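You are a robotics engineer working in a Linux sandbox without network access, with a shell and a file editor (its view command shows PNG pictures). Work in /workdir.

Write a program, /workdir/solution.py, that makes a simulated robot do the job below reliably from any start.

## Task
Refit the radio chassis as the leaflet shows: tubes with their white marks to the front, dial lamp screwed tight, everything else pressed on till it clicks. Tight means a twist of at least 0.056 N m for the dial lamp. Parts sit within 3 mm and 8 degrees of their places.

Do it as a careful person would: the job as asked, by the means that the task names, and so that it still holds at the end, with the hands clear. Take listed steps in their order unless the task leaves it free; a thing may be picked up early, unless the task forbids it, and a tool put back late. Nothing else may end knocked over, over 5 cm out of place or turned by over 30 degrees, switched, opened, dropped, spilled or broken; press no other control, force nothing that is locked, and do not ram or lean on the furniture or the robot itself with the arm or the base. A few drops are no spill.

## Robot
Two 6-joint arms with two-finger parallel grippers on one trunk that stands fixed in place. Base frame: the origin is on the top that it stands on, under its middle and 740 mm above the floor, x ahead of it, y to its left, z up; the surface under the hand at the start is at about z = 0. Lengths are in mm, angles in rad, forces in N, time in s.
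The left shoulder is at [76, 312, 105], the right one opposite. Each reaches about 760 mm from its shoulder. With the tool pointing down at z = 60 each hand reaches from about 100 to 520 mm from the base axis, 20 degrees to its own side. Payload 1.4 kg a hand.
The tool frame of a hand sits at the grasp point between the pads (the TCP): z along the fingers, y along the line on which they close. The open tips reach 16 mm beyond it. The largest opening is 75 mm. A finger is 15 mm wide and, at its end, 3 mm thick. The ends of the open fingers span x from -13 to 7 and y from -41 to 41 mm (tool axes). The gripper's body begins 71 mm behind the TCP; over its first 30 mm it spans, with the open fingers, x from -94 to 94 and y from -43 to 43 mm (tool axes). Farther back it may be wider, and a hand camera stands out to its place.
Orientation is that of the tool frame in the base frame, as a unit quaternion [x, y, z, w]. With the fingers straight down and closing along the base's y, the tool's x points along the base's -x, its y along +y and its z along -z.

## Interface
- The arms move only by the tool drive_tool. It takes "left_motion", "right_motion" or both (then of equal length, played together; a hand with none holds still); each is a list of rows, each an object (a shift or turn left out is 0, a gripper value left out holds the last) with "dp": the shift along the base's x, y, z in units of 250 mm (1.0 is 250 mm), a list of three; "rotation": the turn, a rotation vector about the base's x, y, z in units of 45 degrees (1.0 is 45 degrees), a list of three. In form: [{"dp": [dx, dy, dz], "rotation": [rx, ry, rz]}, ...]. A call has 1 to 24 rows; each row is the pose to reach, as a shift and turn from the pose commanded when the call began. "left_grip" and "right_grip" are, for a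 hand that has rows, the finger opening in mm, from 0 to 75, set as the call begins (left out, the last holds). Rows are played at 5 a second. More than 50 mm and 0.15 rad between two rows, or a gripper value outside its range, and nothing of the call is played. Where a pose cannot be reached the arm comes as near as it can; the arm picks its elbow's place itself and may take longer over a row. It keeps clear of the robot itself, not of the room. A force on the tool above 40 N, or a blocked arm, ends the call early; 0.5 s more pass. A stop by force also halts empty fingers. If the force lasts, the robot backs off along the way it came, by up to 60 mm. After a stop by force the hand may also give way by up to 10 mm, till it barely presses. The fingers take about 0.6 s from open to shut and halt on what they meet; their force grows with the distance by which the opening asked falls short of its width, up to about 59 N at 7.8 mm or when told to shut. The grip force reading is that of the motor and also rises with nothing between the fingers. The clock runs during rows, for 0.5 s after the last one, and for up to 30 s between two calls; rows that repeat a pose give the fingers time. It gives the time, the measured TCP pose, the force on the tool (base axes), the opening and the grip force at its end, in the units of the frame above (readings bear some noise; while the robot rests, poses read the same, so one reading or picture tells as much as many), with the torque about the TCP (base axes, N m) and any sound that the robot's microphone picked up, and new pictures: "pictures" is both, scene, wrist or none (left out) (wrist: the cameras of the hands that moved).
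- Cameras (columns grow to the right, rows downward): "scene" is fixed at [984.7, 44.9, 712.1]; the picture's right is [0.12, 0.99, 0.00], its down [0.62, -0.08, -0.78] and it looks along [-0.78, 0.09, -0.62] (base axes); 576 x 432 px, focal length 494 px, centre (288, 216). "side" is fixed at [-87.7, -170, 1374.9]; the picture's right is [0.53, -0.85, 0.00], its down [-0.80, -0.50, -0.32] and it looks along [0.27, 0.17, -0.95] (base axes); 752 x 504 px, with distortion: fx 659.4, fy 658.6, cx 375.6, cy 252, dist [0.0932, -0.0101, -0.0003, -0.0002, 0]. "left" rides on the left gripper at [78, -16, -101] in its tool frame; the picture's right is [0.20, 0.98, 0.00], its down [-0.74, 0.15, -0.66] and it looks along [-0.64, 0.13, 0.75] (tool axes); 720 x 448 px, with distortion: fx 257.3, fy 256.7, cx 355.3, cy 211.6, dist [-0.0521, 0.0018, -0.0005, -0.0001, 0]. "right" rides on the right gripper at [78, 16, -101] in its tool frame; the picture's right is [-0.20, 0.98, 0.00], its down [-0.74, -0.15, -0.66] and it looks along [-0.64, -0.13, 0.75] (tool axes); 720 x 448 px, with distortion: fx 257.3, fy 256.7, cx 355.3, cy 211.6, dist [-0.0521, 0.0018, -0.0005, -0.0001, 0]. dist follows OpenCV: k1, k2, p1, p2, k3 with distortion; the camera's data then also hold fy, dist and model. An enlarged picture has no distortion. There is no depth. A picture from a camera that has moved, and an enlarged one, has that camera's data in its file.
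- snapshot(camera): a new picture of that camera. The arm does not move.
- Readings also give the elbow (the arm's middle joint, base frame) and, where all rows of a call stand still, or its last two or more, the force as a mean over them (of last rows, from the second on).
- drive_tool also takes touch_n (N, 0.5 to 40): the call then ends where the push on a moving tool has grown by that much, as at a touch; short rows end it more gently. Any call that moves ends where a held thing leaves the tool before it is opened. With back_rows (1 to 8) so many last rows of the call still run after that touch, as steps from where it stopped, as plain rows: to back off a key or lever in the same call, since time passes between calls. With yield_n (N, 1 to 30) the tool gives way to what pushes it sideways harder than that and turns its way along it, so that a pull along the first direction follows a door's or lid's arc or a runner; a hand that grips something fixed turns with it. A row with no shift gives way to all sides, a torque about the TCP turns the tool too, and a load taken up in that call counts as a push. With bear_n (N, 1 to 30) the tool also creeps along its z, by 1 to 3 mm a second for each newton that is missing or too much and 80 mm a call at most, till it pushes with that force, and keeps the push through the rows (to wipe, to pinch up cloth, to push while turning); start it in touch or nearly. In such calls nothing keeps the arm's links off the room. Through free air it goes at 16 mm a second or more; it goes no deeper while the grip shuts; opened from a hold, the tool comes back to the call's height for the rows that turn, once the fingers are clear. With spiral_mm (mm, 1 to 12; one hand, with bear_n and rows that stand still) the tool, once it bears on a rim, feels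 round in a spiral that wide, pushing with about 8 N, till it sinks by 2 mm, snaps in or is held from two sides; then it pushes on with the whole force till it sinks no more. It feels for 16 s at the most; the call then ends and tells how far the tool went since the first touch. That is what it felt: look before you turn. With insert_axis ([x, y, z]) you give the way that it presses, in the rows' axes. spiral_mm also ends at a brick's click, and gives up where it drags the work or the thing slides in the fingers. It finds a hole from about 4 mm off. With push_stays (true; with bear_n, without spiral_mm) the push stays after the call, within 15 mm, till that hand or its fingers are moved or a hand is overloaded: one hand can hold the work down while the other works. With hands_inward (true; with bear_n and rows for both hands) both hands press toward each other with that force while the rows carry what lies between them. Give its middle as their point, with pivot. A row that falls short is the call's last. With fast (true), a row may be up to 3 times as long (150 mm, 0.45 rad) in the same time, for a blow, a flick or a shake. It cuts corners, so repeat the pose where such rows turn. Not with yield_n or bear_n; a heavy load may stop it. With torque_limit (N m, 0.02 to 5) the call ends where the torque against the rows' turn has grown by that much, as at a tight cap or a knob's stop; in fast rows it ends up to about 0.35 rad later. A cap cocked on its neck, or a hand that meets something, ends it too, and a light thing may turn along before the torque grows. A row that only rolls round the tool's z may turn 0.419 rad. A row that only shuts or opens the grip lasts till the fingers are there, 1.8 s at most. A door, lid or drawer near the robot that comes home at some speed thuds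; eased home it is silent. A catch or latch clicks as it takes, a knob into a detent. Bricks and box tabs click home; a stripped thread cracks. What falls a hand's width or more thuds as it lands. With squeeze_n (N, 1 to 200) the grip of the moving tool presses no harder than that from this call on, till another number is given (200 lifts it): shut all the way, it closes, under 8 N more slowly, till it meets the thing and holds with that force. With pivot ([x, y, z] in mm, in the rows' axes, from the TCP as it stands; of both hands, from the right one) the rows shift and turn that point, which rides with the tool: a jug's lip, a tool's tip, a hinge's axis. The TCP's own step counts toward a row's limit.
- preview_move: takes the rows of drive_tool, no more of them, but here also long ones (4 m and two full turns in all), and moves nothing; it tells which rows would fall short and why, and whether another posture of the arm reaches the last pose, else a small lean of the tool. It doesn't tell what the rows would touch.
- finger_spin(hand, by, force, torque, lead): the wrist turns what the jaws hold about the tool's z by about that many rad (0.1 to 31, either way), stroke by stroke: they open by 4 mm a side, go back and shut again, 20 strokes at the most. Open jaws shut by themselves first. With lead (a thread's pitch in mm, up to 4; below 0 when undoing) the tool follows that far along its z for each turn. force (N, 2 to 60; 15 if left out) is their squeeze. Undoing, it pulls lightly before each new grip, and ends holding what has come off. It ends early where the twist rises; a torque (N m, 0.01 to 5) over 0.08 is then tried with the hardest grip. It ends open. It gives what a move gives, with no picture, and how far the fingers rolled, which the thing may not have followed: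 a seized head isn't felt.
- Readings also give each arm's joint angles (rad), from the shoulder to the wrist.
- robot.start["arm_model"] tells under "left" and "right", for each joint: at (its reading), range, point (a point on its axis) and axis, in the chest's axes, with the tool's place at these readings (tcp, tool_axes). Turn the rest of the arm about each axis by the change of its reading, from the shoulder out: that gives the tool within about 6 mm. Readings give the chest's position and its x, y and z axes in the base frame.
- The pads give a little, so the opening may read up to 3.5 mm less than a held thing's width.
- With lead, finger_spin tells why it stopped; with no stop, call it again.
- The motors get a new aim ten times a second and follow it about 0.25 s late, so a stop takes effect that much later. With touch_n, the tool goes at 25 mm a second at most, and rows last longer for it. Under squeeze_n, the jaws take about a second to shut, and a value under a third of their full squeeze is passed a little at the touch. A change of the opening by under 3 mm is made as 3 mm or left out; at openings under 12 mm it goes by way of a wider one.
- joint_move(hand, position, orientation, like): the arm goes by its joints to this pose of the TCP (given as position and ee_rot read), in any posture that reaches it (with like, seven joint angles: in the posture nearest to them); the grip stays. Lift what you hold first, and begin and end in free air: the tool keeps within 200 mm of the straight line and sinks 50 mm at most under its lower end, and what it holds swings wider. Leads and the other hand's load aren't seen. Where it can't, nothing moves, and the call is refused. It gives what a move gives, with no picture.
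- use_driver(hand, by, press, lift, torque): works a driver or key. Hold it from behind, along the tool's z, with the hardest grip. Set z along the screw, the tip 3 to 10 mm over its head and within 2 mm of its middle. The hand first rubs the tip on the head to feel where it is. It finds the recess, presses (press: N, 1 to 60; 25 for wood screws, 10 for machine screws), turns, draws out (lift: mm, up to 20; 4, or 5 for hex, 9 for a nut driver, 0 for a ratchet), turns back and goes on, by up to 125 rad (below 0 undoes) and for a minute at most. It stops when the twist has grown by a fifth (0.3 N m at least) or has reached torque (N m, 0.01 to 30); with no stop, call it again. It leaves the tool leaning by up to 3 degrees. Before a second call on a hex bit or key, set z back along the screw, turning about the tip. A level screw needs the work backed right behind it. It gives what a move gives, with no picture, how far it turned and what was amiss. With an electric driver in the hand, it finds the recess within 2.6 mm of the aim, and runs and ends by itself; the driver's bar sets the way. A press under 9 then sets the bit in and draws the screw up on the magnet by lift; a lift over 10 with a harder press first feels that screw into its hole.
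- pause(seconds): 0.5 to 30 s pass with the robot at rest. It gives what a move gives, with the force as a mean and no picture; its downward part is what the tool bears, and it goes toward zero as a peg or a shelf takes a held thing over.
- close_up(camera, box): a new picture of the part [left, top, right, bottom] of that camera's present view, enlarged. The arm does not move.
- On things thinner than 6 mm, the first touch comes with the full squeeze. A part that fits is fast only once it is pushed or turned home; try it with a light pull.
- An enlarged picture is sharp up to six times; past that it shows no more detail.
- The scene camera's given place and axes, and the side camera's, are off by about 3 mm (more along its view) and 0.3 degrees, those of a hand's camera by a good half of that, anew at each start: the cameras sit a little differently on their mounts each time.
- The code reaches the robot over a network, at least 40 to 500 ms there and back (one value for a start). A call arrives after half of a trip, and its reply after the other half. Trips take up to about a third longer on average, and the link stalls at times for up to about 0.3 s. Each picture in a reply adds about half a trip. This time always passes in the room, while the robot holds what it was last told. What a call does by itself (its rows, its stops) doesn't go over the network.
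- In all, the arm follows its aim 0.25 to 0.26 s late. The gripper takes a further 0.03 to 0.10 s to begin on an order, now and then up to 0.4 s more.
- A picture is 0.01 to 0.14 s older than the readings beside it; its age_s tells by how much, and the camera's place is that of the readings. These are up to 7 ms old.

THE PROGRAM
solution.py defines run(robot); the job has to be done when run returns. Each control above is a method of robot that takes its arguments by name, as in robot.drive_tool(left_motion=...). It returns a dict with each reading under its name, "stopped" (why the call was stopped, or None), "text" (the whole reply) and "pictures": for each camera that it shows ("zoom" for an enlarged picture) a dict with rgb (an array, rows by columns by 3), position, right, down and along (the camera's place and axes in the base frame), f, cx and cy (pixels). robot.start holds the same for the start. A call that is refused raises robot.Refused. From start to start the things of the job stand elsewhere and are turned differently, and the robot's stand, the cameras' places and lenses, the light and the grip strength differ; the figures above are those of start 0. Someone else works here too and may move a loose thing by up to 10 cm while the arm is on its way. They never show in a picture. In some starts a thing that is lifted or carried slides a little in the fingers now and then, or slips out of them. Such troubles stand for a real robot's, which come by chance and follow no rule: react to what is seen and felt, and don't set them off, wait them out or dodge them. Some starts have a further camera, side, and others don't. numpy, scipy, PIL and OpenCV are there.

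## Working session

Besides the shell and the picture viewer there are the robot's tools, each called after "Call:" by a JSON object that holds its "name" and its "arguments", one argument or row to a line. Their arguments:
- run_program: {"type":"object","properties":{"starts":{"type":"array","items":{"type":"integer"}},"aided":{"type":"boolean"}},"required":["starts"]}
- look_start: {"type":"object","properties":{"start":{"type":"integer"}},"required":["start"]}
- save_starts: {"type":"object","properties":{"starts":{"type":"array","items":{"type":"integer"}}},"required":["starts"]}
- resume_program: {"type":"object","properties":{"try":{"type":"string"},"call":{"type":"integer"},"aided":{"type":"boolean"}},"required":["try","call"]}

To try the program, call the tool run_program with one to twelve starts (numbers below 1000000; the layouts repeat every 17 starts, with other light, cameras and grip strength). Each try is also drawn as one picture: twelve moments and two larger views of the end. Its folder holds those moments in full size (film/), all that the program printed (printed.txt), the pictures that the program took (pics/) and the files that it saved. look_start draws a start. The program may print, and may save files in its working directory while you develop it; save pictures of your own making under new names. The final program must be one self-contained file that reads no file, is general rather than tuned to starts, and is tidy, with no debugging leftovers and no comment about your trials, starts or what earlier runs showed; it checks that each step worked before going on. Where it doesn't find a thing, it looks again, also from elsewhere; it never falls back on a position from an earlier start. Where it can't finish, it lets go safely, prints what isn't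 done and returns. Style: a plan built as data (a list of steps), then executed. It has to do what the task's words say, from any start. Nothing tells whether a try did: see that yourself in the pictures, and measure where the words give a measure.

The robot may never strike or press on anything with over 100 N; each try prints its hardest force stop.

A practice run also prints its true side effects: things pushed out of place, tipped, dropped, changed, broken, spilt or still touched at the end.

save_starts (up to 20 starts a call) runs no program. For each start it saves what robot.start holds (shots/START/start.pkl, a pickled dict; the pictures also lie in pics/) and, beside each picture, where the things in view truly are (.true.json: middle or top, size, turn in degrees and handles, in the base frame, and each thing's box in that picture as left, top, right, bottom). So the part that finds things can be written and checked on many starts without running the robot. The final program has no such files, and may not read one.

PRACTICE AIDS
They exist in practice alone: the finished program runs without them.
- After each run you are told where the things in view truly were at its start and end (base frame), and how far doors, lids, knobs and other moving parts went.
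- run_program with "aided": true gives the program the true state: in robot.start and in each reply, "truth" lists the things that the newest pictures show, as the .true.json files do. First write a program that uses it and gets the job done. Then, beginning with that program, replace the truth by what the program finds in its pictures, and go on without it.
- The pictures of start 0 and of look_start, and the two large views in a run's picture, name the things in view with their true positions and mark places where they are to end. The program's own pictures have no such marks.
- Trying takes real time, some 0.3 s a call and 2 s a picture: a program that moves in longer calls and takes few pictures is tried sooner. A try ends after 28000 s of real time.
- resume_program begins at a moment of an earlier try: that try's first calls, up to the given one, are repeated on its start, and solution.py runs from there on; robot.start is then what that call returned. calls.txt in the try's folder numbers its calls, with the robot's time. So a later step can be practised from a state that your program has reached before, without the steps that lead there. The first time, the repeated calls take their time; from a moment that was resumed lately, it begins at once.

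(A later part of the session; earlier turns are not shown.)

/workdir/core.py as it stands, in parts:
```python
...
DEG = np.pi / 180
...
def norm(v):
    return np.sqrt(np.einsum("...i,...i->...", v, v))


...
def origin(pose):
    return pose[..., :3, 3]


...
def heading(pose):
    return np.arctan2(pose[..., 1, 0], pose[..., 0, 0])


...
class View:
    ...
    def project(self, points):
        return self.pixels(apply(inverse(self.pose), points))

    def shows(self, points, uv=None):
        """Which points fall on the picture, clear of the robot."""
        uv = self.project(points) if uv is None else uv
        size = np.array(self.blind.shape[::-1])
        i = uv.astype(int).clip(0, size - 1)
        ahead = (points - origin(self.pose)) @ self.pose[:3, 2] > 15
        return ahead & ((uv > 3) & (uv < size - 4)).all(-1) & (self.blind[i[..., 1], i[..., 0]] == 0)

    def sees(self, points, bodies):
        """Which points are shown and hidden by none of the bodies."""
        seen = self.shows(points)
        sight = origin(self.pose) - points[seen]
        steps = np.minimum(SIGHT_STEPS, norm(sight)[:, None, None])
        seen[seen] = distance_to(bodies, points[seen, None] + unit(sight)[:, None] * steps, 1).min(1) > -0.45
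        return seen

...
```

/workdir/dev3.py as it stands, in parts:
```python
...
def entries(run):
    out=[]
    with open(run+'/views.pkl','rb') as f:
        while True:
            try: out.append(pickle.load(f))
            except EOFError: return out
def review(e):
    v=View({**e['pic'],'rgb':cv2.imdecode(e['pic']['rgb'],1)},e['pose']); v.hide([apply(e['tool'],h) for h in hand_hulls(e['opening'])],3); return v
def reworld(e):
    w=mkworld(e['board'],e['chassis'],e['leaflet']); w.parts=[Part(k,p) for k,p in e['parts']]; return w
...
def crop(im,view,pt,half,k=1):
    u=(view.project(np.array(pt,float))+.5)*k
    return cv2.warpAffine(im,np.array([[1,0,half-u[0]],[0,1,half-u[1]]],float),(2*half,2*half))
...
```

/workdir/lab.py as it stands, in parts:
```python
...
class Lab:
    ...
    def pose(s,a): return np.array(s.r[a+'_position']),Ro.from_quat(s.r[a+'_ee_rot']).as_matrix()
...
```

```bash
cd /workdir; sed -n 1,45p runs/031_start3017/log.txt | cut -c1-200; cat src/25_things.py | sed -n 1,139p
```

```text
   6   23   look l q0.74 n623 ch q0.75 n395 [3.9 2.2 1.3] [ 0.2  0.3 -1.8]
   8   26   look l q0.74 n743 ch q0.72 n621 [ 1.9  4.6 -3.6] [ 1.3  0.3 -0.3]
   8   26 recal [-0.5 -8.6  0. ] [0. 0. 0.] chassis in board [12.  -0.9  0. ] [0.  0.  0.2]
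  10   30   look l q0.73 n406 ch q0.75 n53 [-0.6 -1.1 -2.3] [-0.6  0.5 -0.2]
  12   33   look l q0.69 n370 ch q0.70 n24 [0.1 1.9 1.7] [ 0.2 -0.1 -0.3]
  14   36   look l q0.76 n739 ch q0.74 n529 [ 1.8 -1.9  0.8] [0.  0.2 0.4]
  16   40   look l q0.76 n647 ch q0.73 n347 [-0.3 -0.7  0.5] [-0.1 -0.2 -0.2]
  16   40 recal [-0.1 -1.9  0. ] [0.  0.  0.1] chassis in board [12.2  0.9  0. ] [0.  0.  0.1]
  19   48   look r q0.73 n463 ch q0.73 n408 [ 6.4 -1.9 -1.6] [ 0.1  4.3 -1.1]
  21   52   look r q0.76 n523 ch q0.76 n371 [0.8 2.2 0.6] [ 0.2 -0.2  0.1]
  21   52 recal [0.1 0.  0. ] [0. 0. 0.] chassis in board [12.1  0.9  0. ] [0.  0.  0.1]
  23   55   look r q0.74 n423 ch q0.72 n256 [ 2.6 -0.5 -0.1] [0.4 0.3 0.1]
  25   58   look r q0.74 n317 ch q0.77 n202 [-0.6  2.1  3.5] [-0.4 -0.5 -0.3]
  28   69   look r q0.72 n478 ch q0.72 n376 [-0.2  0.1  0.6] [0.1 0.2 0.4]
  28   69 recal [-0.   0.1  0. ] [0. 0. 0.] chassis in board [12.1  0.8  0. ] [0.  0.  0.1]
  28   69   found cover@[ 464. -321.   26.] lean 90 T[ 0. -1.  1.] z27 tilt 91 yaw 113.0 1s
  28   69   MISSING cover 1 1s
  28   69   found shield@[ 221. -240.   29.] lean 90 T[ 1. -1. -0.] z29 tilt 89 yaw 120.0 5s
  28   69   found shield@[ 608. -404.   20.] lean 88 T[ 0.  1. -0.] z20 tilt 90 yaw 114.0 5s
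  28   69   found large@[419. 299.  67.] lean 0 T[-1.  1. -0.] z67 tilt 0 yaw 0.0 0s
  28   69   found small@[419. 234.  54.] lean 0 T[-0.  1. -1.] z53 tilt 0 yaw 20.0 0s
  28   69   found small@[418. 170.  54.] lean 0 T[-0.  1. -1.] z53 tilt 0 yaw -15.0 0s
  28   69   found black@[343. 235.  44.] lean 0 T[-0.  1. -0.] z44 tilt 0 yaw 10.0 0s
  28   69   found black@[344. 300.  44.] lean 0 T[-1.  0. -0.] z44 tilt 0 yaw -25.0 0s
  28   69   found lamp@[269. 210.  33.] lean 0 T[-1.  1.  0.] z33 tilt 0 yaw 0.0 0s
  28   69   found knob@[ 205. -390.    8.] lean 167 T[0. 1. 8.] z16 tilt 33 yaw 200.0 5s
  28   69   found knob@[ 283. -289.   19.] lean 0 T[ 1. -1. -0.] z19 tilt 0 yaw 128.0 5s
  28   69   MISSING knob 1 5s
  32  101   look l q0.67 n346 ch q0.62 n250 [-0.1  0.1  1.7] [-0.4  0.1 -0.3]
  32  101   found cover@[ 310. -511.   20.] lean 89 T[ 1.  0. -2.] z18 tilt 90 yaw 9.0 1s
  32  101   MISSING knob 1 2s
  32  101   MISSING knob 1 0s
  34  111   look l q0.65 n695 ch q0.56 n398 [-0.8  0.8  0. ] [ 0.2 -0.  -0. ]
  34  111   MISSING knob 1 3s
  34  111   MISSING knob 1 1s
  34  111   MISSING knob 1 3s
  34  111   MISSING knob 1 1s
  38  130   look r q0.72 n906 ch q0.71 n671 [-0.6 -0.5  0.4] [ 0.2  0.2 -0.3]
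  38  130   MISSING knob 1 3s
  38  130   MISSING knob 1 1s
  41  144   look l q0.79 n612 ch q0.77 n431 [0.6 0.9 0.3] [-0.1 -0.   0.2]
  41  144   MISSING knob 1 3s
  41  144   MISSING knob 1 1s
  43  154   look l q0.80 n245 ch q0.00 n0 [ 0.6 -1.1 -1.3] [-0.2  0.5 -0.1]
  43  154   MISSING knob 1 3s
# ---------------------------------------------------------------- the radio and its parts
# The frames of the board and the chassis: x to the back, y to the left, z up from the table.

LEAFLET_SLOPE = 0.45
FELT, PLATE, RACK = 9.0, 49.0, 22.0  # heights of the board, the chassis and the tube racks
SOCKETS = {"black": [(-24, 140), (58, -98)], "small": [(-8, -125), (58, 12)], "large": [(58, 72)]}
LAMP_HOLDER = (-12, 85)
COILS = [(58, -44), (58, -152)]
SHAFTS = [(-70, 65), (-70, -5), (-70, -75)]
PLACES = {"lamp": [LAMP_HOLDER], **SOCKETS, "cover": COILS, "shield": SOCKETS["small"], "knob": SHAFTS}
RACK_HOLES = {"lamp": [(-75, 280)], "black": [(0, 305), (0, 370)],
              "small": [(75, 240), (75, 305)], "large": [(75, 370)]}
BOARD_LABEL = stack(*grid((-122, -103), (-55, 55)), FELT)


def chassis_shape():
    shape = Shape().block((-95, -180, FELT), (95, 180, PLATE - 0.3), top=False)
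    shape.rectangle((-93.2, -178.3), (93.2, 178.3), PLATE, step=8)
    for kind, places in SOCKETS.items():
        foot = [] if kind == "small" else [(16.3, PLATE, OUT, OUT)]
        for at in places:
            shape.lathe([(16.3, PLATE), (16.3, 54), (16.3, 60)],
                        [(16.3, 60, OUT, UP), (4.4, 60.5, UP, UP)] + foot, [(54, 60)], at)
    shape.lathe([(7.2, PLATE), (7.2, 53), (7.2, 67)],
                [(4.7, 67, UP, UP), (11.2, PLATE, OUT, UP)], [(53, 67)], LAMP_HOLDER)
    for at in COILS:
        shape.lathe([(15.6, PLATE), (15.6, 55.8), (5.5, 55.8), (5.5, 68), (10.4, 68), (10.4, 74), (5.5, 74),
                     (5.5, 83), (10.4, 83), (10.4, 89), (5.5, 89), (5.5, 99)],
                    [(15.6, PLATE, OUT, OUT), (15.6, 55.8, OUT, UP), (10.4, 89, OUT, UP), (5.5, 99, OUT, UP)],
                    at=at)
    for at in SHAFTS:
        shape.lathe([(5.7, PLATE), (5.7, 53), (5.7, 65), (2.9, 65), (2.9, 74)],
                    [(5.7, 65, OUT, UP), (2.9, 74, OUT, UP)], [(53, 74)], at)
    shape.block((-26.2, -55.4, PLATE), (14.4, 45.3, 79.1), step=4)  # dial
    shape.block((29, 115.2, PLATE), (87.5, 173.8, 94), top=False, foot=True)  # transformer
    return shape.block((35, 121, 93), (82, 168, 105), top=False)


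def board_shape():
    shape = Shape().block((-130, -420, 0), (130, 420, FELT), top=False)
    shape.rectangle((-130, -420), (130, 420), 8, step=10)
    for x in (-124, 124):  # the felt's long edges
        shape.line((x, -416, 8.6), (x, 416, 8.6), step=10)
    shape.block((-95, 260, 8.6), (-55, 300, 24.7), foot=True)
    shape.block((-25, 275, 8.6), (25, 400, RACK), foot=True)
    return shape.block((50, 210, 8.6), (100, 400, RACK), foot=True)


def leaflet_shape():
    """The leaflet on its stand, from the middle of its lower front edge."""
    shape = Shape().block((0, -210, 0), (193, 210, 265), top=False, slope=LEAFLET_SLOPE)
    top, face = 265 * LEAFLET_SLOPE, unit(np.array([-1, 0, LEAFLET_SLOPE]))
    shape.line((0, -210, 0), (0, 210, 0), (face, face), 12).line((top, -210, 265), (top, 210, 265), step=12)
    for y in (-210, 210):
        shape.line((0, y, 0), (top, y, 265), (face, -face), 12)
    return shape


@lru_cache(None)
def robot_shape(side):
    """What an arm has to keep clear of: the mast, both feet and the other arm at rest."""
    shape = Shape().lathe([(52, 0), (52, 45), (25, 50), (25, 900)])
    for y in (300, -300):
        shape.lathe([(45, 0), (45, 60), (52, 70), (52, 150)], at=(60, y))
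        shape.block((20, y - 100, 0), (100, y + 100, 35), top=False)
    shape.lathe([(45, 150), (45, 300), (70, 330), (70, 900)], at=(60, -300 * side))
    return shape.lathe([(55, 200), (55, 900)], at=(10, -225 * side))


PINS = [(4, 0), (9.5, 2), (9.5, 11.5)]
GLASS_BASE = PINS + [(15.7, 11.5), (16.1, 33), (14.5, 33)]
GLASS_RINGS = [(15.9, 11.5, OUT, DOWN), (16.1, 32.5, OUT, UP)]

# A part's z axis runs from the end that goes onto the chassis to its top.
PART_SHAPES = {
    "lamp": Shape().lathe(
        [(2, 0), (4.7, 2), (4.7, 12), (6.4, 12), (7.9, 17), (8.5, 23), (8.3, 29), (6.9, 34), (4.5, 38.5), (2, 41)],
        [(6.4, 12, OUT, DOWN)], [(2, 41)], step=2),
    "black": Shape().lathe(
        PINS + [(15.9, 11.5), (16, 19.3), (14.4, 23.3), (12.5, 25.6), (12.5, 61), (10.6, 64.3)],
        [(15.8, 11.5, OUT, DOWN), (16.1, 19.3, OUT, UP), (10.6, 64.3, 30 * DEG, UP)], [(11, 20), (25, 65)]),
    "small": Shape().lathe(
        GLASS_BASE + [(14.5, 70), (13.5, 75.6), (11, 79.8), (6.5, 82.3), (0.5, 83)], GLASS_RINGS, [(11, 83)]),
    "large": Shape().lathe(
        GLASS_BASE + [(15.2, 38), (22, 62), (23, 70), (22.2, 77), (16, 89), (14.6, 93), (14.5, 101), (12.8, 105.5),
                      (8, 109), (0.5, 110)], GLASS_RINGS, [(11, 110)]),
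    "cover": Shape().lathe(
        [(18.1, 0), (18.1, 2.5), (17.5, 4), (17.5, 57), (14.8, 61.2), (2.5, 62)],
        [(18, 0.2, OUT, DOWN), (16.7, 0, DOWN, DOWN), (17.3, 57.8, *BEHIND), (14.8, 61.2, 30 * DEG, UP)], [(0, 61.2)]),
    "shield": Shape().lathe(
        [(19.7, 0), (19.7, 81.5), (17.3, 87.3), (10.7, 89)],
        [(19.6, 0.2, OUT, DOWN), (17.3, 87.3, 15 * DEG, UP), (10.7, 89, UP, UP)], [(0, 88)]),
    "knob": Shape().lathe(
        [(15.4, 0), (15.6, 3), (13.4, 5), (13.1, 16.6), (11.1, 19.7), (0.5, 20.5)],
        [(15.3, 0.2, OUT, DOWN), (15.6, 3, OUT, 45 * DEG), (13.4, 5, OUT, OUT), (11.1, 19.7, 30 * DEG, UP)],
        [(0, 19.7)], step=2.5),
}

# colour: the name of the colour by which it is sought; patch: the height on its axis around which that shows.
# holds: the height on the part's axis that is gripped, how far beyond the TCP it lies, the width there.
# barrels: the width and the range of heights of each straight piece by which it can be lifted at all.
# gates: the heights at which its lower end meets something to go over or into; seat: where that end rests.
# push: the force that makes it click home.
# showing: the least score in a picture at any place, at a likely one, and at the one where it was.
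# shades: two rings (radius, height) and how the second one's tone differs from the first's; they tell its ends apart.
# mark: the (radius, height) of points on its white mark, which is on its -x side.
Kind = namedtuple("Kind", "name count colour patch holds barrels gates seat push showing shades mark",
                  defaults=((), ()))
GLASS_MARK = [(16.5, z) for z in (14, 16, 25, 27, 29, 31)]
OPAQUE, CLEAR = (0.76, 0.72, 0.68), (0.62, 0.52, 0.43)
LIGHTER, LESS_YELLOW = (0, 0, 1), (0, -0.5, 0)
KINDS = {
    "cover": Kind("coil cover", 2, "copper", 31, [(42, 4, 35), (50, 6, 35)], [(35, 9, 53)], (99, 56), 49, 24, OPAQUE,
                  shades=[((11, -0.7), (18.3, 9), LIGHTER)]),
    "shield": Kind("tube shield", 2, "silver", 44.5, [(58, 3, 39.5), (72, 5, 39.5)], [(39.5, 8, 78)], (132, 82, 60),
                   49, 24, OPAQUE, shades=[((20, 64), (20, 54), LIGHTER), ((20, 72), (20, 81), LIGHTER)]),
    "large": Kind("large glass tube", 1, "brown", 22, [(70, 0, 46), (97, 8, 29)], [(46, 66, 74), (32, 15, 28)],
                  (60.5,), 49, 20, CLEAR, mark=GLASS_MARK),
    "small": Kind("small glass tube", 2, "brown", 22, [(54, 0, 29), (62, 2, 29)], [(29, 38, 70), (32, 15, 32)],
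                  (60.5,), 49, 20, CLEAR, mark=GLASS_MARK),
    "black": Kind("black tube", 2, "black", 32, [(48, 0, 25), (54, 4, 25)], [(25, 28, 59)], (60.5,), 49, 20, OPAQUE,
                  mark=[(16.4, 15), (16.4, 17), (12.8, 28), (12.8, 30), (12.8, 32), (12.8, 34)]),
    "lamp": Kind("dial lamp", 1, "white", 20.5, [(25, 6, 17), (25, 11, 17)], [(17, 21, 29), (9.5, 3, 8)], (67,), 55.2,
                 2, (0.78, 0.58, 0.5), [((5.2, 7), (8.9, 24), LESS_YELLOW), ((5.2, 7), (5.2, 46), LESS_YELLOW)]),
    "knob": Kind("knob", 3, "cream", 10, [(11, 6, 26), (11, 10, 26)], [(26.5, 8, 15)], (74,), 65, 12, OPAQUE),
}

# The mean and the spread of each colour's redness, yellowness and lightness.
COLOURS = {
    "table": ((-0.06, 0.26, 4.7), (0.035, 0.05, 0.3)),
    "felt": ((0.26, 0.10, 4.65), (0.035, 0.04, 0.3)),
    "wood": ((0.27, 0.24, 5.15), (0.07, 0.07, 0.2)),
    "copper": ((0.66, -0.01, 4.4), (0.11, 0.10, 0.45)),
    "silver": ((0.09, 0.05, 4.95), (0.06, 0.055, 0.42)),
    "cream": ((0.06, 0.15, 5.35), (0.08, 0.075, 0.25)),
    "white": ((0.05, 0.07, 5.3), (0.07, 0.07, 0.22)),
    "brown": ((0.45, 0.0, 3.9), (0.10, 0.15, 0.4)),
    "black": ((0.12, 0.03, 3.9), (0.09, 0.08, 0.35)),
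}
```

```bash
cd /workdir; sed -n 45,75p runs/031_start3017/log.txt | cut -c1-200; cat t105.py; cat dev4.py | sed -n 1,400p | grep -n "^def \|^class "
```

```text
  43  154   MISSING knob 1 3s
  43  154   MISSING knob 1 1s
  46  167   look r q0.76 n482 ch q0.75 n439 [-0.4 -1.5 -1.5] [-0.1 -0.1  0.1]
  46  167   MISSING knob 1 3s
  46  167   MISSING knob 1 0s
  46  167   MISSING knob 1 4s
  46  167   MISSING knob 1 0s
  48  180   look r q0.75 n771 ch q0.72 n610 [-0.4  0.1  0.5] [ 0.2 -0.1 -0.1]
  48  180   MISSING knob 1 4s
  48  180   MISSING knob 1 1s
  48  180   MISSING knob 1 3s
  48  180   MISSING knob 1 1s
  51  200   look l q0.82 n50 ch q0.00 n0 [ 0.1 -0.7  1.9] [ 0.1 -0.4  0. ]
  51  200   MISSING knob 1 3s
  51  200   MISSING knob 1 1s
  54  213   look l q0.70 n689 ch q0.64 n369 [0.7 0.2 0. ] [ 0.   0.  -0.3]
  54  213   plan lamp@[269. 210.  33.] lean 0  left  h25 pitch   10 -> SEAT [343.  15.  55.] lean 0 cost 0.6  q [-23. -11.  41. -42.  -4. -26.] | [-47.  26. -12. -28.  -0.  -4.] 0.1s
  56  216   look l q0.75 n564 ch q0.70 n289 [-0.9 -0.6 -0.2] [-0.1 -0.2  0.3]
  58  220   look l q0.76 n453 ch q0.76 n204 [ 1.2 -0.1 -0.5] [-0.2 -0.2  0.2]
  58  220   again True [0.9, 0.56, 0.0, 0.0, 0.0, 0.85] lamp@[269. 210.  33.] lean 0 turned 0 T[-0.  1.  0.] z33 tilt 0 yaw 0.0
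  58  220   plan lamp@[269. 210.  33.] lean 0 insp left  h25 pitch   10 -> SEAT [343.  15.  55.] lean 0 cost 0.6  q [-23. -11.  40. -41.  -4. -25.] | [-47.  26. -12. -27.  -0.  -4.] 0.1s
  58  220 TAKE real 426 cpu 91
  61  224   look l q0.75 n478 ch q0.72 n293 [-0.4  0.1  0.4] [ 0.1  0.1 -0.2]
  61  224       fit lamp q0.74 n37 [0.2 0.3 0. ] [-0.  0. -0.] T[-1.  0.  0.] z33 tilt 0 yaw 0.0
  63  226   look l q0.74 n394 ch q0.71 n238 [ 0.2  0.7 -0. ] [0.  0.2 0.1]
  63  226       fit lamp q0.73 n43 [ 0.2 -0.2  0. ] [0. 0. 0.] T[-1.  0.  0.] z33 tilt 0 yaw 0.0
  64  228     grip 0 -> 15.5 200
  65  228   look l q0.73 n379 ch q0.71 n245 [-0.3 -0.4 -0. ] [ 0.1 -0.  -0. ]
  65  228       fit lamp q0.77 n14 [0.1 0.2 0. ] [ 0. -0. -0.] T[-1.  0.  0.] z33 tilt 0 yaw 0.0
  66  230 DELIVER real 443 cpu 91
  68  233   look l q0.72 n662 ch q0.71 n520 [-1.1  0.2  0.4] [-0.  -0.  -0.1]
from dev4 import *
E=[e for e in entries('runs/030_start2025') if 83<=e['n']<=112]
for i in range(2,7):
  for name,sub in (('all',E[:i]),('last2',E[i-2:i]),('last1',E[i-1:i])):
    w=reworld(E[2]); V=[review(e) for e in sub]; s=Search(w,V); out=[]
    old=Search.around
    def around(self,k,cells):
        sc,p=old(self,k,cells); out.append('%.2f@%s/%.0f'%(sc,p.middle.round().astype(int).tolist(),lean(p.pose)/DEG)); return sc,p
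    Search.around=around; s.on_table('cover'); Search.around=old
    print(E[i-1]['n'],name,out)
8:class DevStop(BaseException): pass
9:def patch(cls,name):
13:def dd(a,b):
15:def tr(part):
23:def P(*a): print('%4d %4.0f'%(G.n,G.f.link.readings['clock'] if G.f else 0),*a)
24:def ps(p): return '%s@%s lean %.0f'%(p.kind,p.middle.round(),lean(p.pose)/DEG)
25:def install():
115:def dropping(robot):
134:def dropping_at_lift(robot):
153:def logged(f=None):
```

```bash
cd /workdir; cat src/30_vision.py | sed -n 1,180p; ls runs/031_start3017
```

```text
# ---------------------------------------------------------------- pictures

Fit = namedtuple("Fit", "move information quality count")
SIGHT_STEPS = np.geomspace(1.2, 260, 36)[:, None]


def camera_pose(picture):
    u, _, v = np.linalg.svd(stack(picture["right"], picture["down"], picture["along"]))
    return frame(picture["position"], u @ v)


def sample(image, uv):
    return cv2.remap(image, uv[..., 0].astype(np.float32), uv[..., 1].astype(np.float32), cv2.INTER_LINEAR)


class View:
    """A picture, the pose of its camera, and the part of it that the robot hides."""

    def __init__(self, picture, pose):
        self.pose, self.rgb = pose, picture["rgb"]
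        self.focal = np.array([picture["f"], picture.get("fy", picture["f"])], float)
        self.centre = np.array([picture["cx"], picture["cy"]]) - 0.5
        self.lens = np.array(picture.get("dist", np.zeros(5)), float)
        self.blind = np.zeros(self.rgb.shape[:2], np.uint8)
        self.cast = np.zeros(3)  # what the camera adds to every tone
        self.posture = None  # the arm that took it, its joint angles and their strain

    def moved(self, pose):
        view = copy(self)
        view.pose = pose
        return view

    @lru_cache(3)
    def gradient(self):
        tone = cv2.GaussianBlur(np.sqrt(self.rgb.astype(np.float32) / 255 + 0.03), (0, 0), 0.8)
        return [cv2.Sobel(tone, cv2.CV_32F, *way) / 8 for way in ((1, 0), (0, 1))]

    def tones(self, points):
        """The redness, yellowness and lightness of the picture at these points."""
        uv = self.project(points.reshape(-1, 3))
        rgb = [ndimage.map_coordinates(self.rgb[..., i], uv.T[::-1], float, 1) for i in range(3)]
        red, green, blue = np.log(np.array(rgb) + 8)
        return stack(red - green, 2 * green - red - blue, (red + green + blue) / 3).reshape(points.shape) - self.cast

    def pixels(self, local):
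        x, y = np.moveaxis((local[..., :2] / np.maximum(local[..., 2:], 1e-3)).clip(-2.1, 2.1), -1, 0)
        k1, k2, p1, p2, k3 = self.lens
        r = x * x + y * y
        scale = 1 + r * (k1 + r * (k2 + r * k3))
        return np.stack([x * scale + 2 * p1 * x * y + p2 * (r + 2 * x * x),
                         y * scale + 2 * p2 * x * y + p1 * (r + 2 * y * y)], -1) * self.focal + self.centre

    def project(self, points):
        return self.pixels(apply(inverse(self.pose), points))

    def shows(self, points, uv=None):
        """Which points fall on the picture, clear of the robot."""
        uv = self.project(points) if uv is None else uv
        size = np.array(self.blind.shape[::-1])
        i = uv.astype(int).clip(0, size - 1)
        ahead = (points - origin(self.pose)) @ self.pose[:3, 2] > 15
        return ahead & ((uv > 3) & (uv < size - 4)).all(-1) & (self.blind[i[..., 1], i[..., 0]] == 0)

    def sees(self, points, bodies):
        """Which points are shown and hidden by none of the bodies."""
        seen = self.shows(points)
        sight = origin(self.pose) - points[seen]
        steps = np.minimum(SIGHT_STEPS, norm(sight)[:, None, None])
        seen[seen] = distance_to(bodies, points[seen, None] + unit(sight)[:, None] * steps, 1).min(1) > -0.45
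        return seen

    def hide(self, hulls, margin=5):
        """Leave the convex hulls of these point sets out of every measurement."""
        mask = np.zeros_like(self.blind)
        for points in hulls:
            local = apply(inverse(self.pose), points)
            local = local[local[:, 2] > 2]
            if len(local) > 2:
                hull = cv2.convexHull((local[:, :2] / local[:, 2:]).astype(np.float32))[:, 0]
                outline = np.linspace(hull, np.roll(hull, -1, 0), 12, axis=1).reshape(-1, 2)
                cv2.fillPoly(mask, [self.pixels(stack(*outline.T, 1)).astype(np.int32)], 1)
        self.blind = self.blind | cv2.dilate(mask, np.ones((2 * margin + 1,) * 2, np.uint8))
        return self

    def normals(self, points, tangents):
        uv = self.project(points)
        along = unit(self.project(points + 0.2 * tangents) - uv)
        return uv, along[..., ::-1] * (-1, 1)

    @lru_cache(4)
    def edge_maps(self, blur):
        """For eight directions, how much more edge there is at each pixel than around it."""
        (gx, gy), maps = self.gradient(), []
        for a in np.arange(8) * np.pi / 8:
            c, s = np.float32(np.cos(a)), np.float32(np.sin(a))
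            edge = np.maximum(norm(gx * c + gy * s) - norm(gy * c - gx * s), 0) ** 2
            edge = cv2.dilate(edge / (edge + 0.03 ** 2), np.ones((3, 3)))
            maps.append(cv2.GaussianBlur(edge, (0, 0), blur) - cv2.GaussianBlur(edge, (0, 0), 6 + 2 * blur))
        return np.array(maps, np.float16)

    def edge_peaks(self, uv, normal, reach):
        """Places and strengths of the edges met along each normal."""
        along = np.arange(-reach, reach + 0.25, 0.5)
        gx, gy = (sample(g, uv[:, None] + normal[:, None] * along[:, None]) for g in self.gradient())
        c, s = normal[:, 0, None, None], normal[:, 1, None, None]
        edge = np.maximum(norm(gx * c + gy * s) - norm(gy * c - gx * s), 0)
        before, here, after = edge[:, :-2], edge[:, 1:-1], edge[:, 2:]
        peak = (here >= before) & (here > after)
        place = along[1:-1] + peak * 0.25 * (before - after) / np.minimum(before + after - 2 * here, -1e-9)
        return place, peak * here ** 2 / (here ** 2 + 0.025 ** 2)


def edge_scores(view, shape, poses, blur=1.2, thin=1):
    """For each pose, the sum of the edge evidence on the shape's outline and the number of points shown."""
    maps, totals, counts = view.edge_maps(blur), [], []
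    size = np.array(view.blind.shape[::-1])
    for batch in np.array_split(poses, 1 + len(poses) * (len(shape.creases) + len(shape.walls)) // (thin * 100000)):
        points, tangents, facing = shape.edges(origin(inverse(batch) @ view.pose), thin)
        points = apply(batch, points)
        uv, normal = view.normals(points, rotate(batch, tangents))
        shown = facing & view.shows(points, uv)
        i = np.rint(uv).astype(int).clip(0, size - 1)
        way = np.rint(np.arctan2(normal[..., 1], normal[..., 0]) * 8 / np.pi).astype(int) % 8
        totals.append((maps[way, i[..., 1], i[..., 0]] * shown).sum(-1, dtype=float))
        counts.append(shown.sum(-1))
    return np.concatenate(totals), np.concatenate(counts)


def register(views, bodies, others, about, prior, widths=(4, 2.5, 1.5, 1, 0.8)):
    """The small joint motion of the bodies that lays their edges on those of the views.

    The prior is the information matrix of that motion about the given point.
    """
    def edges(view, move):
        found = []
        for body in bodies:
            pose = move @ body.pose
            points, tangents, facing = body.shape.edges(origin(inverse(pose) @ view.pose))
            found.append((apply(pose, points), rotate(pose, tangents), facing))
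        return [np.concatenate(column) for column in zip(*found)]

    move, total, visible = np.eye(4), np.zeros(6), []
    for view in views:
        points, _, facing = edges(view, move)
        facing[facing] = view.sees(points[facing], [*bodies, *others])
        visible.append(facing)
    for width in widths:
        rows = []
        for view, seen in zip(views, visible):
            points, tangents, facing = edges(view, move)
            keep = seen & facing & view.shows(points)
            if keep.any():
                points = points[keep]
                uv, normal = view.normals(points, tangents[keep])
                slope = stack(*[((view.project(points + 0.01 * e) - uv) * normal).sum(1) * 100 for e in np.eye(3)])
                rows.append((np.c_[slope, np.cross(points - about, slope)],
                             *view.edge_peaks(uv, normal, 3 * width + 1)))
        if not rows:
            return Fit(np.eye(4), np.zeros((6, 6)), 0.0, 0)
        jacobian, place, strength = (np.vstack(column) for column in zip(*rows))
        step = np.zeros(6)
        for _ in range(6):
            belief = strength * np.exp(-0.5 * ((place - (jacobian @ step)[:, None]) / width) ** 2)
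            support = belief.sum(1)
            aim = (belief * place).sum(1) / (support + 1e-9)
            weight = support / (support + 0.15)
            weighted = jacobian.T * weight / (2 * width) ** 2
            information = weighted @ jacobian
            step = np.linalg.solve(information + prior, weighted @ aim - prior @ total)
        move, total = motion(step, about) @ move, total + step
    return Fit(move, information, weight.mean(), len(weight))


def certainty(*deviations, axes=None):
    """The information matrix for these standard deviations, along the axes of a pose if one is given."""
    information = np.diag(1 / np.square(np.array(deviations, float)))
    if axes is None:
        return information
    turned = np.kron(np.eye(2), axes[:3, :3])
    return turned @ information @ turned.T
calls.txt
film
film.png
log.pkl
log.txt
pics
printed.txt
solution.py
views.pkl
```

```bash
cd /workdir; sed -n 153,260p dev4.py; cat t97.py t98.py
```

```text
def logged(f=None):
    def run(robot):
        out=sys.stdout; sys.stdout=open('log.txt','w',buffering=1); install()
        try: (f or core.run)(robot)
        except (Exception,DevStop): traceback.print_exc(file=sys.stdout)
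        finally:
            pickle.dump(G.log,open('log.pkl','wb')); print('real %.0f cpu %.0f'%(time.time()-G.t0,time.process_time())); sys.stdout=out
            L=open('log.txt').read().split('\n'); print(sum('Setback in' in l for l in L),'setbacks |',L[-3][:150],'|',L[-2])
    return run
from dev4 import *
import sys
run=sys.argv[1]; ns=[int(a) for a in sys.argv[2:]]
E=entries('runs/'+run); ims=[]
for n in ns:
    e=min(E,key=lambda e:abs(e['n']-n)); 
    v=review(e); w=reworld(e)
    if origin(w.leaflet.pose)[0]>3000: w=reworld(next(x for x in E if x['parts']))
    im=draw(v,w.bodies()); cv2.putText(im,str(e['n']),(5,20),0,.7,(0,255,255),2); ims.append(im)
print(origin(w.leaflet.pose),heading(w.leaflet.pose)/DEG)
while len(ims)%2: ims.append(ims[0]*0)
cv2.imwrite('v/a.png',np.vstack([np.hstack(ims[i:i+2]) for i in range(0,len(ims),2)]))
"crops around the part nearest a point / the load"
from dev4 import *
import sys
run,kind=sys.argv[1:3]; ns=[int(a) for a in sys.argv[3:]]
E=entries('runs/'+run); ims=[]
for n in ns:
    e=min(E,key=lambda e:abs(e['n']-n)); v=review(e); w=reworld(e)
    p=w.parts[e['load']] if e['load'] is not None else min((p for p,f in zip(w.parts,e['fitted']) if p.kind==kind and not f),key=lambda p:norm(p.middle-origin(e['tool'])))
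    k=2; im=draw(v,[p],w.bodies(),k); a=crop(im,v,p.middle,180,k); cv2.putText(a,str(e['n']),(5,20),0,.7,(0,255,255),2); ims.append(a)
while len(ims)%4: ims.append(ims[0]*0)
cv2.imwrite('v/a.png',np.vstack([np.hstack(ims[i:i+4]) for i in range(0,len(ims),4)]))
```

```bash
cd /workdir; cat > t106.py <<'E'
from dev4 import *
import sys
E=entries('runs/031_start3017')
P0=np.array([131,-437,10.])
ims=[]
for e in E:
    if e['n']<60 or 750<e['n']<836:
        v=review(e)
        if v.shows(P0[None])[0]:
            w=reworld(e); d=norm(origin(v.pose)-P0)
            seen=v.sees(P0[None]+(0,0,4),w.fixtures+w.robot)[0]
            print(e['n'],e.get('side'),'d %.0f'%d,'seen',seen,v.project(P0[None]).round())
            if d<560:
                im=cv2.resize(v.rgb[...,::-1],None,fx=2,fy=2); a=crop(im,v,P0,110,2); cv2.putText(a,str(e['n']),(5,20),0,.7,(0,255,255),2); ims.append(a)
while len(ims)%6: ims.append(ims[0]*0)
cv2.imwrite('v/a.png',np.vstack([np.hstack(ims[i:i+6]) for i in range(0,len(ims),6)]))
E
python3 t106.py
```

```text
54 left d 924 seen True [[ 23. 216.]]
56 left d 767 seen True [[104. 254.]]
763 left d 692 seen True [[611. 278.]]
802 right d 663 seen True [[ 56. 405.]]
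810 right d 313 seen True [[322. 207.]]
829 left d 422 seen True [[239.  20.]]
832 right d 210 seen True [[355. 122.]]
834 right d 167 seen True [[354. 123.]]
```

```bash
cd /workdir; python3 - <<'E'
from dev4 import *
E=entries('runs/031_start3017')
print(E[0].keys())
for e in E:
    if e['n']<60 or 750<e['n']<836:
        v=review(e); o=origin(v.pose); a=v.pose[:3,2]; t=o-a*(o[2]-14)/a[2]
        print(e['n'],e['side'],o.round(),'->',t.round())
w=reworld(E[20]); print(origin(w.board.pose),heading(w.board.pose)/DEG)
E
grep -n "def plan_viewpoint" -A42 src/65_plan.py
```

```text
dict_keys(['n', 'side', 'pic', 'pose', 'tool', 'opening', 'parts', 'fitted', 'load', 'q', 'aim', 'chassis', 'board', 'leaflet', 'truth', 'quality'])
6 left [329. 120. 329.] -> [386. 137.  14.]
8 left [320. -59. 338.] -> [394.  26.  14.]
10 left [305. 303. 311.] -> [291. 330.  14.]
12 left [198. 209. 292.] -> [375. 349.  14.]
14 left [ 87.  63. 282.] -> [226. 156.  14.]
16 left [487. 214. 353.] -> [475. 242.  14.]
19 right [ 296. -232.  326.] -> [ 331. -277.   14.]
21 right [ 356. -307.  305.] -> [ 272. -290.   14.]
23 right [ 313. -470.  286.] -> [ 260. -434.   14.]
25 right [ 499. -404.  296.] -> [ 444. -470.   14.]
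28 right [ 499. -132.  292.] -> [445. -61.  14.]
32 left [ 123. -138.  332.] -> [272. -99.  14.]
34 left [470. 350. 246.] -> [ 518. -119.   14.]
38 right [ 534. -293.  327.] -> [ 444. -275.   14.]
41 left [444.  45. 325.] -> [508.  90.  14.]
43 left [359. 505. 338.] -> [270. 558.  14.]
46 right [191. -31. 278.] -> [ 260. -166.   14.]
48 right [ 490. -166.  332.] -> [ 476. -192.   14.]
51 left [583. 274. 270.] -> [659. 550.  14.]
54 left [311. 439. 240.] -> [657. 107.  14.]
56 left [198. 301. 208.] -> [366. 107.  14.]
58 left [200. 139. 218.] -> [373. 257.  14.]
752 right [ 180. -117.  157.] -> [419. -27.  14.]
755 right [ 180. -117.  193.] -> [478.  -5.  14.]
757 right [ 228. -196.  337.] -> [ 294. -243.   14.]
759 right [236.  43. 316.] -> [302. -36.  14.]
763 left [254. 190. 275.] -> [115.  97.  14.]
767 right [ 484. -278.  280.] -> [ 383. -385.   14.]
770 left [ 136. -132.  301.] -> [ 335. -219.   14.]
772 left [482. 246. 326.] -> [463. 272.  14.]
776 right [ 537. -394.  282.] -> [672. -76.  14.]
778 right [473. -71. 325.] -> [427. 143.  14.]
783 left [516. 427. 304.] -> [641. 197.  14.]
785 left [353. 429. 324.] -> [483. 326.  14.]
790 right [ 296. -228.  316.] -> [ 297. -349.   14.]
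793 left [ 123. -101.  342.] -> [217. -49.  14.]
795 left [401.   8. 347.] -> [460. -42.  14.]
797 left [334. 241. 340.] -> [318. 262.  14.]
799 left [506. 484. 323.] -> [532. 594.  14.]
802 right [147. 139. 338.] -> [298.  97.  14.]
804 right [ 484. -463.  278.] -> [ 348. -524.   14.]
806 right [ 526. -277.  304.] -> [ 610. -442.   14.]
808 right [ 461. -210.  334.] -> [ 468. -335.   14.]
810 right [ 280. -491.  280.] -> [ 129. -477.   14.]
815 right [120. -13. 341.] -> [209. -71.  14.]
817 right [ 374. -326.  282.] -> [ 272. -434.   14.]
819 right [378. -17. 323.] -> [ 363. -113.   14.]
822 right [131.  98. 206.] -> [548. 642.  14.]
826 left [154. 478. 326.] -> [293. 379.  14.]
829 left [ 137. -160.  328.] -> [ 186. -159.   14.]
832 right [  74. -393.  208.] -> [ 160. -515.   14.]
834 right [  82. -522.  145.] -> [ 202. -409.   14.]
[343.2 -70.6   0. ] -0.12924294994544627
213:def plan_viewpoint(arm, world, unseen, target, distance, way, earlier):
214-    """The cost and the joint angles of a look at the target about this way, unlike the earlier views."""
215-    bearing, tilt, roll, scale = grid(spread(0, 2 * np.pi, 0.5), np.arange(0, 61, 12) * DEG,
216-                                      spread(0, 2 * np.pi, 0.4), (0.8, 1, 1.25))
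217-    tools = turn("z", bearing) @ turn("y", -tilt) @ turn("z", roll - bearing) @ HAND_DOWN
218-    cameras = tools @ arm.model.camera_mount()
219-    sight = rotate(cameras, unit(np.array([[0, -0.35, 1]])))[:, 0]
220-    tools[:, :3, 3] = target - distance * scale[:, None] * sight - origin(cameras)
221-    q, room = arm.model.joints(tools)
222-    cost = 3 * (1 - sight @ unit(np.array(way))) + np.abs(scale - 1) + 0.15 * np.abs(q - arm.q).max(1)
223-    cost, bodies = cost + world.mistrust(arm, tools), world.bodies()
224-    for view in earlier:
225-        cost += 1.5 * np.exp(-(norm(unit(target - origin(view.pose)) - sight) / 0.35) ** 2)
226-    best = np.argsort(np.where(room > 0.1, cost, np.inf))[:min(300, (room > 0.1).sum())]
227-    if len(best):
228-        rays = target - sight[best, None] * np.linspace(0.2 * distance, 0.8 * distance, 16)[:, None]
229-        free = arm.clearance(q[best], [*bodies, *unseen], 75) > 15
230-        free &= distance_to([*bodies, arm.robot], rays, 4).min(1) > 3
231-        if free.any():
232-            return cost[best[free][0]], q[best[free][0]]
233-    return np.inf, None
```

View /workdir/runs/031_start3017/film.png

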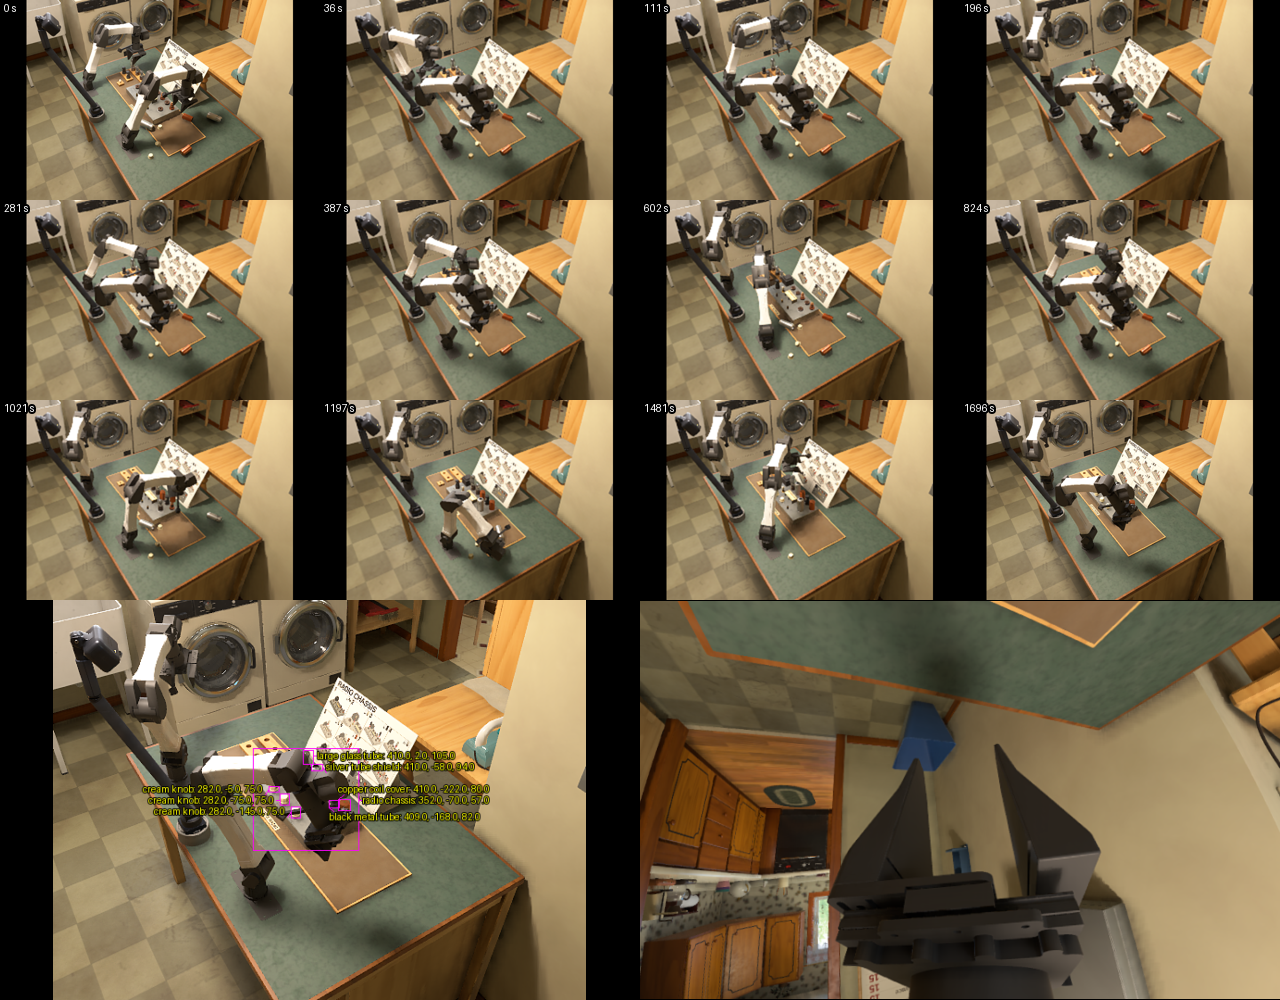

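```bash
cd /workdir; for s in 3009 3022 3016; do echo "== $s"; grep -n -B14 -A8 "Setback in" runs/031_start$s/log.txt | grep -vE " look [lr] " | cut -c1-190; done
```

```text
== 3009
691- 749 1470       fit knob q0.52 n80 [-0.1 -0.2  0. ] [-0.  -0.  -0.4] T[-0. -0.  0.] z13 tilt 94 yaw 122.0
692- 750 1472     grip 0 -> 25.1 200
694- 751 1472       fit knob q0.63 n34 [0.3 0.2 0. ] [-0.  -0.  -0.2] T[-0. -2.  0.] z13 tilt 94 yaw 124.0
695- 752 1474 DELIVER real 2804 cpu 217
697- 755 1480       fit knob q0.44 n36 [ 0.1 -0.  -0.2] [-0.   0.1 -0. ] T[-2.  0. -2.] z108 tilt 9 yaw -62.0
699- 758 1484       fit knob q0.45 n72 [ 0.1 -0.  -0.1] [-0.   0.2 -0. ] T[-1.  1. -2.] z90 tilt 9 yaw -63.0
700- 764 1491     hover 74 [ 0.9  0.4 16.6] [ 0.2  0.2 -0. ] miss 0.8 T[-1. -0. -2.] z90 tilt 9 yaw -63.0
701- 766 1495     press 6 [0.7 1.1 3.9] [-0.6  0.1  0.1] F [0.7 3.  6.8] w 25.1 T[-1. -1. -3.] z76 tilt 9 yaw -63.0
702- 767 1496     press 12 [1.8 1.9 3.9] [-0.  0.  0.] F [-0.4  2.3 12.9] w 25.1 T[-2. -2. -3.] z76 tilt 9 yaw -63.0
703- 768 1498     press 18 [1.6 0.6 3. ] [-0.1  0.   0. ] F [ 0.   1.  18.9] w 25.1 T[-1. -1. -2.] z76 tilt 8 yaw -63.0
704- 769 1499    [drive_tool] right hand out of reach, approached as far as the arm can: row 3 (row 3: the arm would meet the robot's body; short by 6.0 mm and 0.017 rad)
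705:Setback in 'press on knob 3 of 3': a pose was out of reach.
706- 770 1500 RECOVER real 2852 cpu 218
707- 772 1503 DELIVER real 2857 cpu 218
708- 772 1503     replanned [286. -91.  25.] lean 90 False
710- 775 1516       fit knob q0.61 n72 [-0.1  0.2 -0.8] [0.2 0.1 0. ] T[-1.  2.  2.] z64 tilt 97 yaw -50.0
712- 778 1520       fit knob q0.77 n72 [-0.1  0.1 -0.2] [0.3 0.1 0. ] T[-1.  2.  1.] z34 tilt 98 yaw -49.0
713- 778 1520     hover 27.6 [-1.4 -0.9  8.4] [-0.3 -0.3  0.4] miss 3.1 T[-1.  2.  1.] z34 tilt 98 yaw -49.0
== 3022
524- 595  987       fit knob q0.78 n118 [-1.   0.3 -3.1] [-0.2  0.5  0. ] T[-2. -0.  1.] z75 tilt 0 yaw 233.0
525- 596  988     grip 46 -> 45.8 
527- 598  990       fit knob q0.76 n99 [-0.  -0.   0.1] [0. 0. 0.] T[ 0.  0. -0.] z75 tilt 0 yaw 233.0
528- 598  990   plan knob@[ 147. -247.   10.] lean 0  right h11 pitch   -0 -> SEAT [281.  25.  65.] lean 0 cost 1.9  q [ 17. -24.  58. -31.   0.  30.] | [ 48.  26.  -8. -15.   0. 107.] 0.2s
529- 598  990   plan knob@[ 198. -336.   16.] lean 21  right h11 pitch   10 -> SEAT [281.  25.  65.] lean 0 cost 1.3  q [-29. -49.  69. -34.   0.  91.] | [ 54.  29. -15. -22.  -1.  -7.] 0.1s
532- 602  999   again True [1.03, 1.02, 0.91, 1.03, 0.94] knob@[ 198. -336.   16.] lean 23 turned 2 T[ 0.  0. -1.] z15 tilt 23 yaw -38.0
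533- 602  999   plan knob@[ 147. -247.   10.] lean 0  right h11 pitch   -0 -> SEAT [281.  25.  65.] lean 0 cost 1.9  q [ 17. -24.  58. -31.   0.  30.] | [ 48.  26.  -8. -15.  -0. 107.] 0.1s
534- 602  999   plan knob@[ 198. -336.   16.] lean 23 insp right h11 pitch   10 -> SEAT [281.  25.  65.] lean 0 cost 1.6  q [-29. -53.  70. -37.   0.  77.] | [ 54.  29. -15. -22.  -1.  -7.] 
535- 602  999 TAKE real 2164 cpu 130
536- 604 1006    [drive_tool] right hand out of reach, approached as far as the arm can: row 4 (row 4: the arm would meet the robot's body; short by 6.0 mm and 0.0 rad)
537:Setback in 'press on knob 2 of 3': a pose was out of reach.
538- 605 1007 RECOVER real 2174 cpu 131
539- 607 1009     grip 50 -> 49.7 
540- 608 1011   plan knob@[ 147. -247.   10.] lean 0  right h11 pitch   -0 -> SEAT [281.  25.  65.] lean 0 cost 1.9  q [ 17. -24.  58. -31.   0.  30.] | [ 48.  26.  -8. -15.  -0. 107.] 0.1s
541- 608 1011   plan knob@[ 198. -336.   16.] lean 23  right h11 pitch   10 -> SEAT [281.  25.  65.] lean 0 cost 1.6  q [-14. -54.  70. -40. -12. -58.] | [ 54.  29. -15. -22.  -1.  -7.] 0.1s
544- 612 1020   again True [1.03, 1.03, 0.91, 1.03, 0.95] knob@[ 198. -336.   16.] lean 22 turned 0 T[ 0.  0. -1.] z15 tilt 23 yaw -38.0
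545- 612 1020   plan knob@[ 147. -247.   10.] lean 0  right h11 pitch   -0 -> SEAT [281.  25.  65.] lean 0 cost 1.9  q [ 17. -24.  58. -31.  -0.  30.] | [ 48.  26.  -8. -15.  -0. 107.] 0.2s
== 3016
587- 646 1236   again True [1.04, 1.04, 0.77, 0.66, 0.63] knob@[ 345. -308.   19.] lean 0 turned 0 T[ 3. -0. -0.] z19 tilt 0 yaw 191.0
588- 646 1236   plan knob@[ 258. -329.   19.] lean 0  right h11 pitch   20 -> SEAT [286. 100.  65.] lean 0 cost 1.3  q [-12. -16.  50. -43. -16. -56.] | [ 61.  34. -21. -32.   6.  17.] 0.1s
589- 646 1236   plan knob@[ 178. -176.   10.] lean 0  left  h11 pitch   20 -> SEAT [286. 100.  65.] lean 0 cost 1.4  q [-75.  43. -22. -39.  -3. -16.] | [-36.   5.  18. -28.  21.  67.] 0.1s
590- 646 1236   plan knob@[ 345. -308.   19.] lean 0 insp right h11 pitch   20 -> SEAT [286. 100.  65.] lean 0 cost 1.3  q [ -5.   9.  26. -32. -19. -95.] | [ 61.  34. -21. -32.   6.  17.] 0
591- 646 1236 TAKE real 2394 cpu 216
593- 650 1245       fit knob q0.58 n99 [-0.4 -0.6 -0.1] [ 0. -0.  0.] T[ 4.  0. -0.] z19 tilt 0 yaw 191.0
595- 652 1247       fit knob q0.58 n99 [ 0.4 -0.3 -0. ] [ 0. -0. -0.] T[ 3.  1. -0.] z19 tilt 0 yaw 191.0
596- 653 1249     grip 0 -> 26.2 200
598- 654 1249       fit knob q0.28 n58 [0. 0. 0.] [0. 0. 0.] T[4. 1. 1.] z20 tilt 0 yaw 192.0
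599:Setback in 'press on knob 1 of 3': the knob is not where it was.
600- 654 1249 RECOVER real 2409 cpu 216
601- 656 1251     grip 40 -> 40.2 
602- 657 1253   plan knob@[ 258. -329.   19.] lean 0  right h11 pitch   20 -> SEAT [286. 100.  65.] lean 0 cost 1.3  q [-12. -16.  50. -43. -16. -56.] | [ 61.  33. -21. -32.   6.  16.] 0.1s
603- 657 1253   plan knob@[ 178. -176.   10.] lean 0  left  h11 pitch   20 -> SEAT [286. 100.  65.] lean 0 cost 1.4  q [-75.  43. -22. -39.  -3. -16.] | [-36.   5.  18. -28.  21.  67.] 0.1s
604- 657 1253   plan knob@[ 345. -309.   19.] lean 0  right h11 pitch   20 -> SEAT [286. 100.  65.] lean 0 cost 1.3  q [ -2.  -1.  37. -55.  -5. -17.] | [ 61.  33. -21. -32.   6.  16.] 0.1s
607- 661 1262   again True [0.95, 0.95, 0.67, 0.58, 0.0] knob@[ 258. -330.   19.] lean 0 turned 0 T[ 3. -2. -0.] z19 tilt 0 yaw -1.0
```

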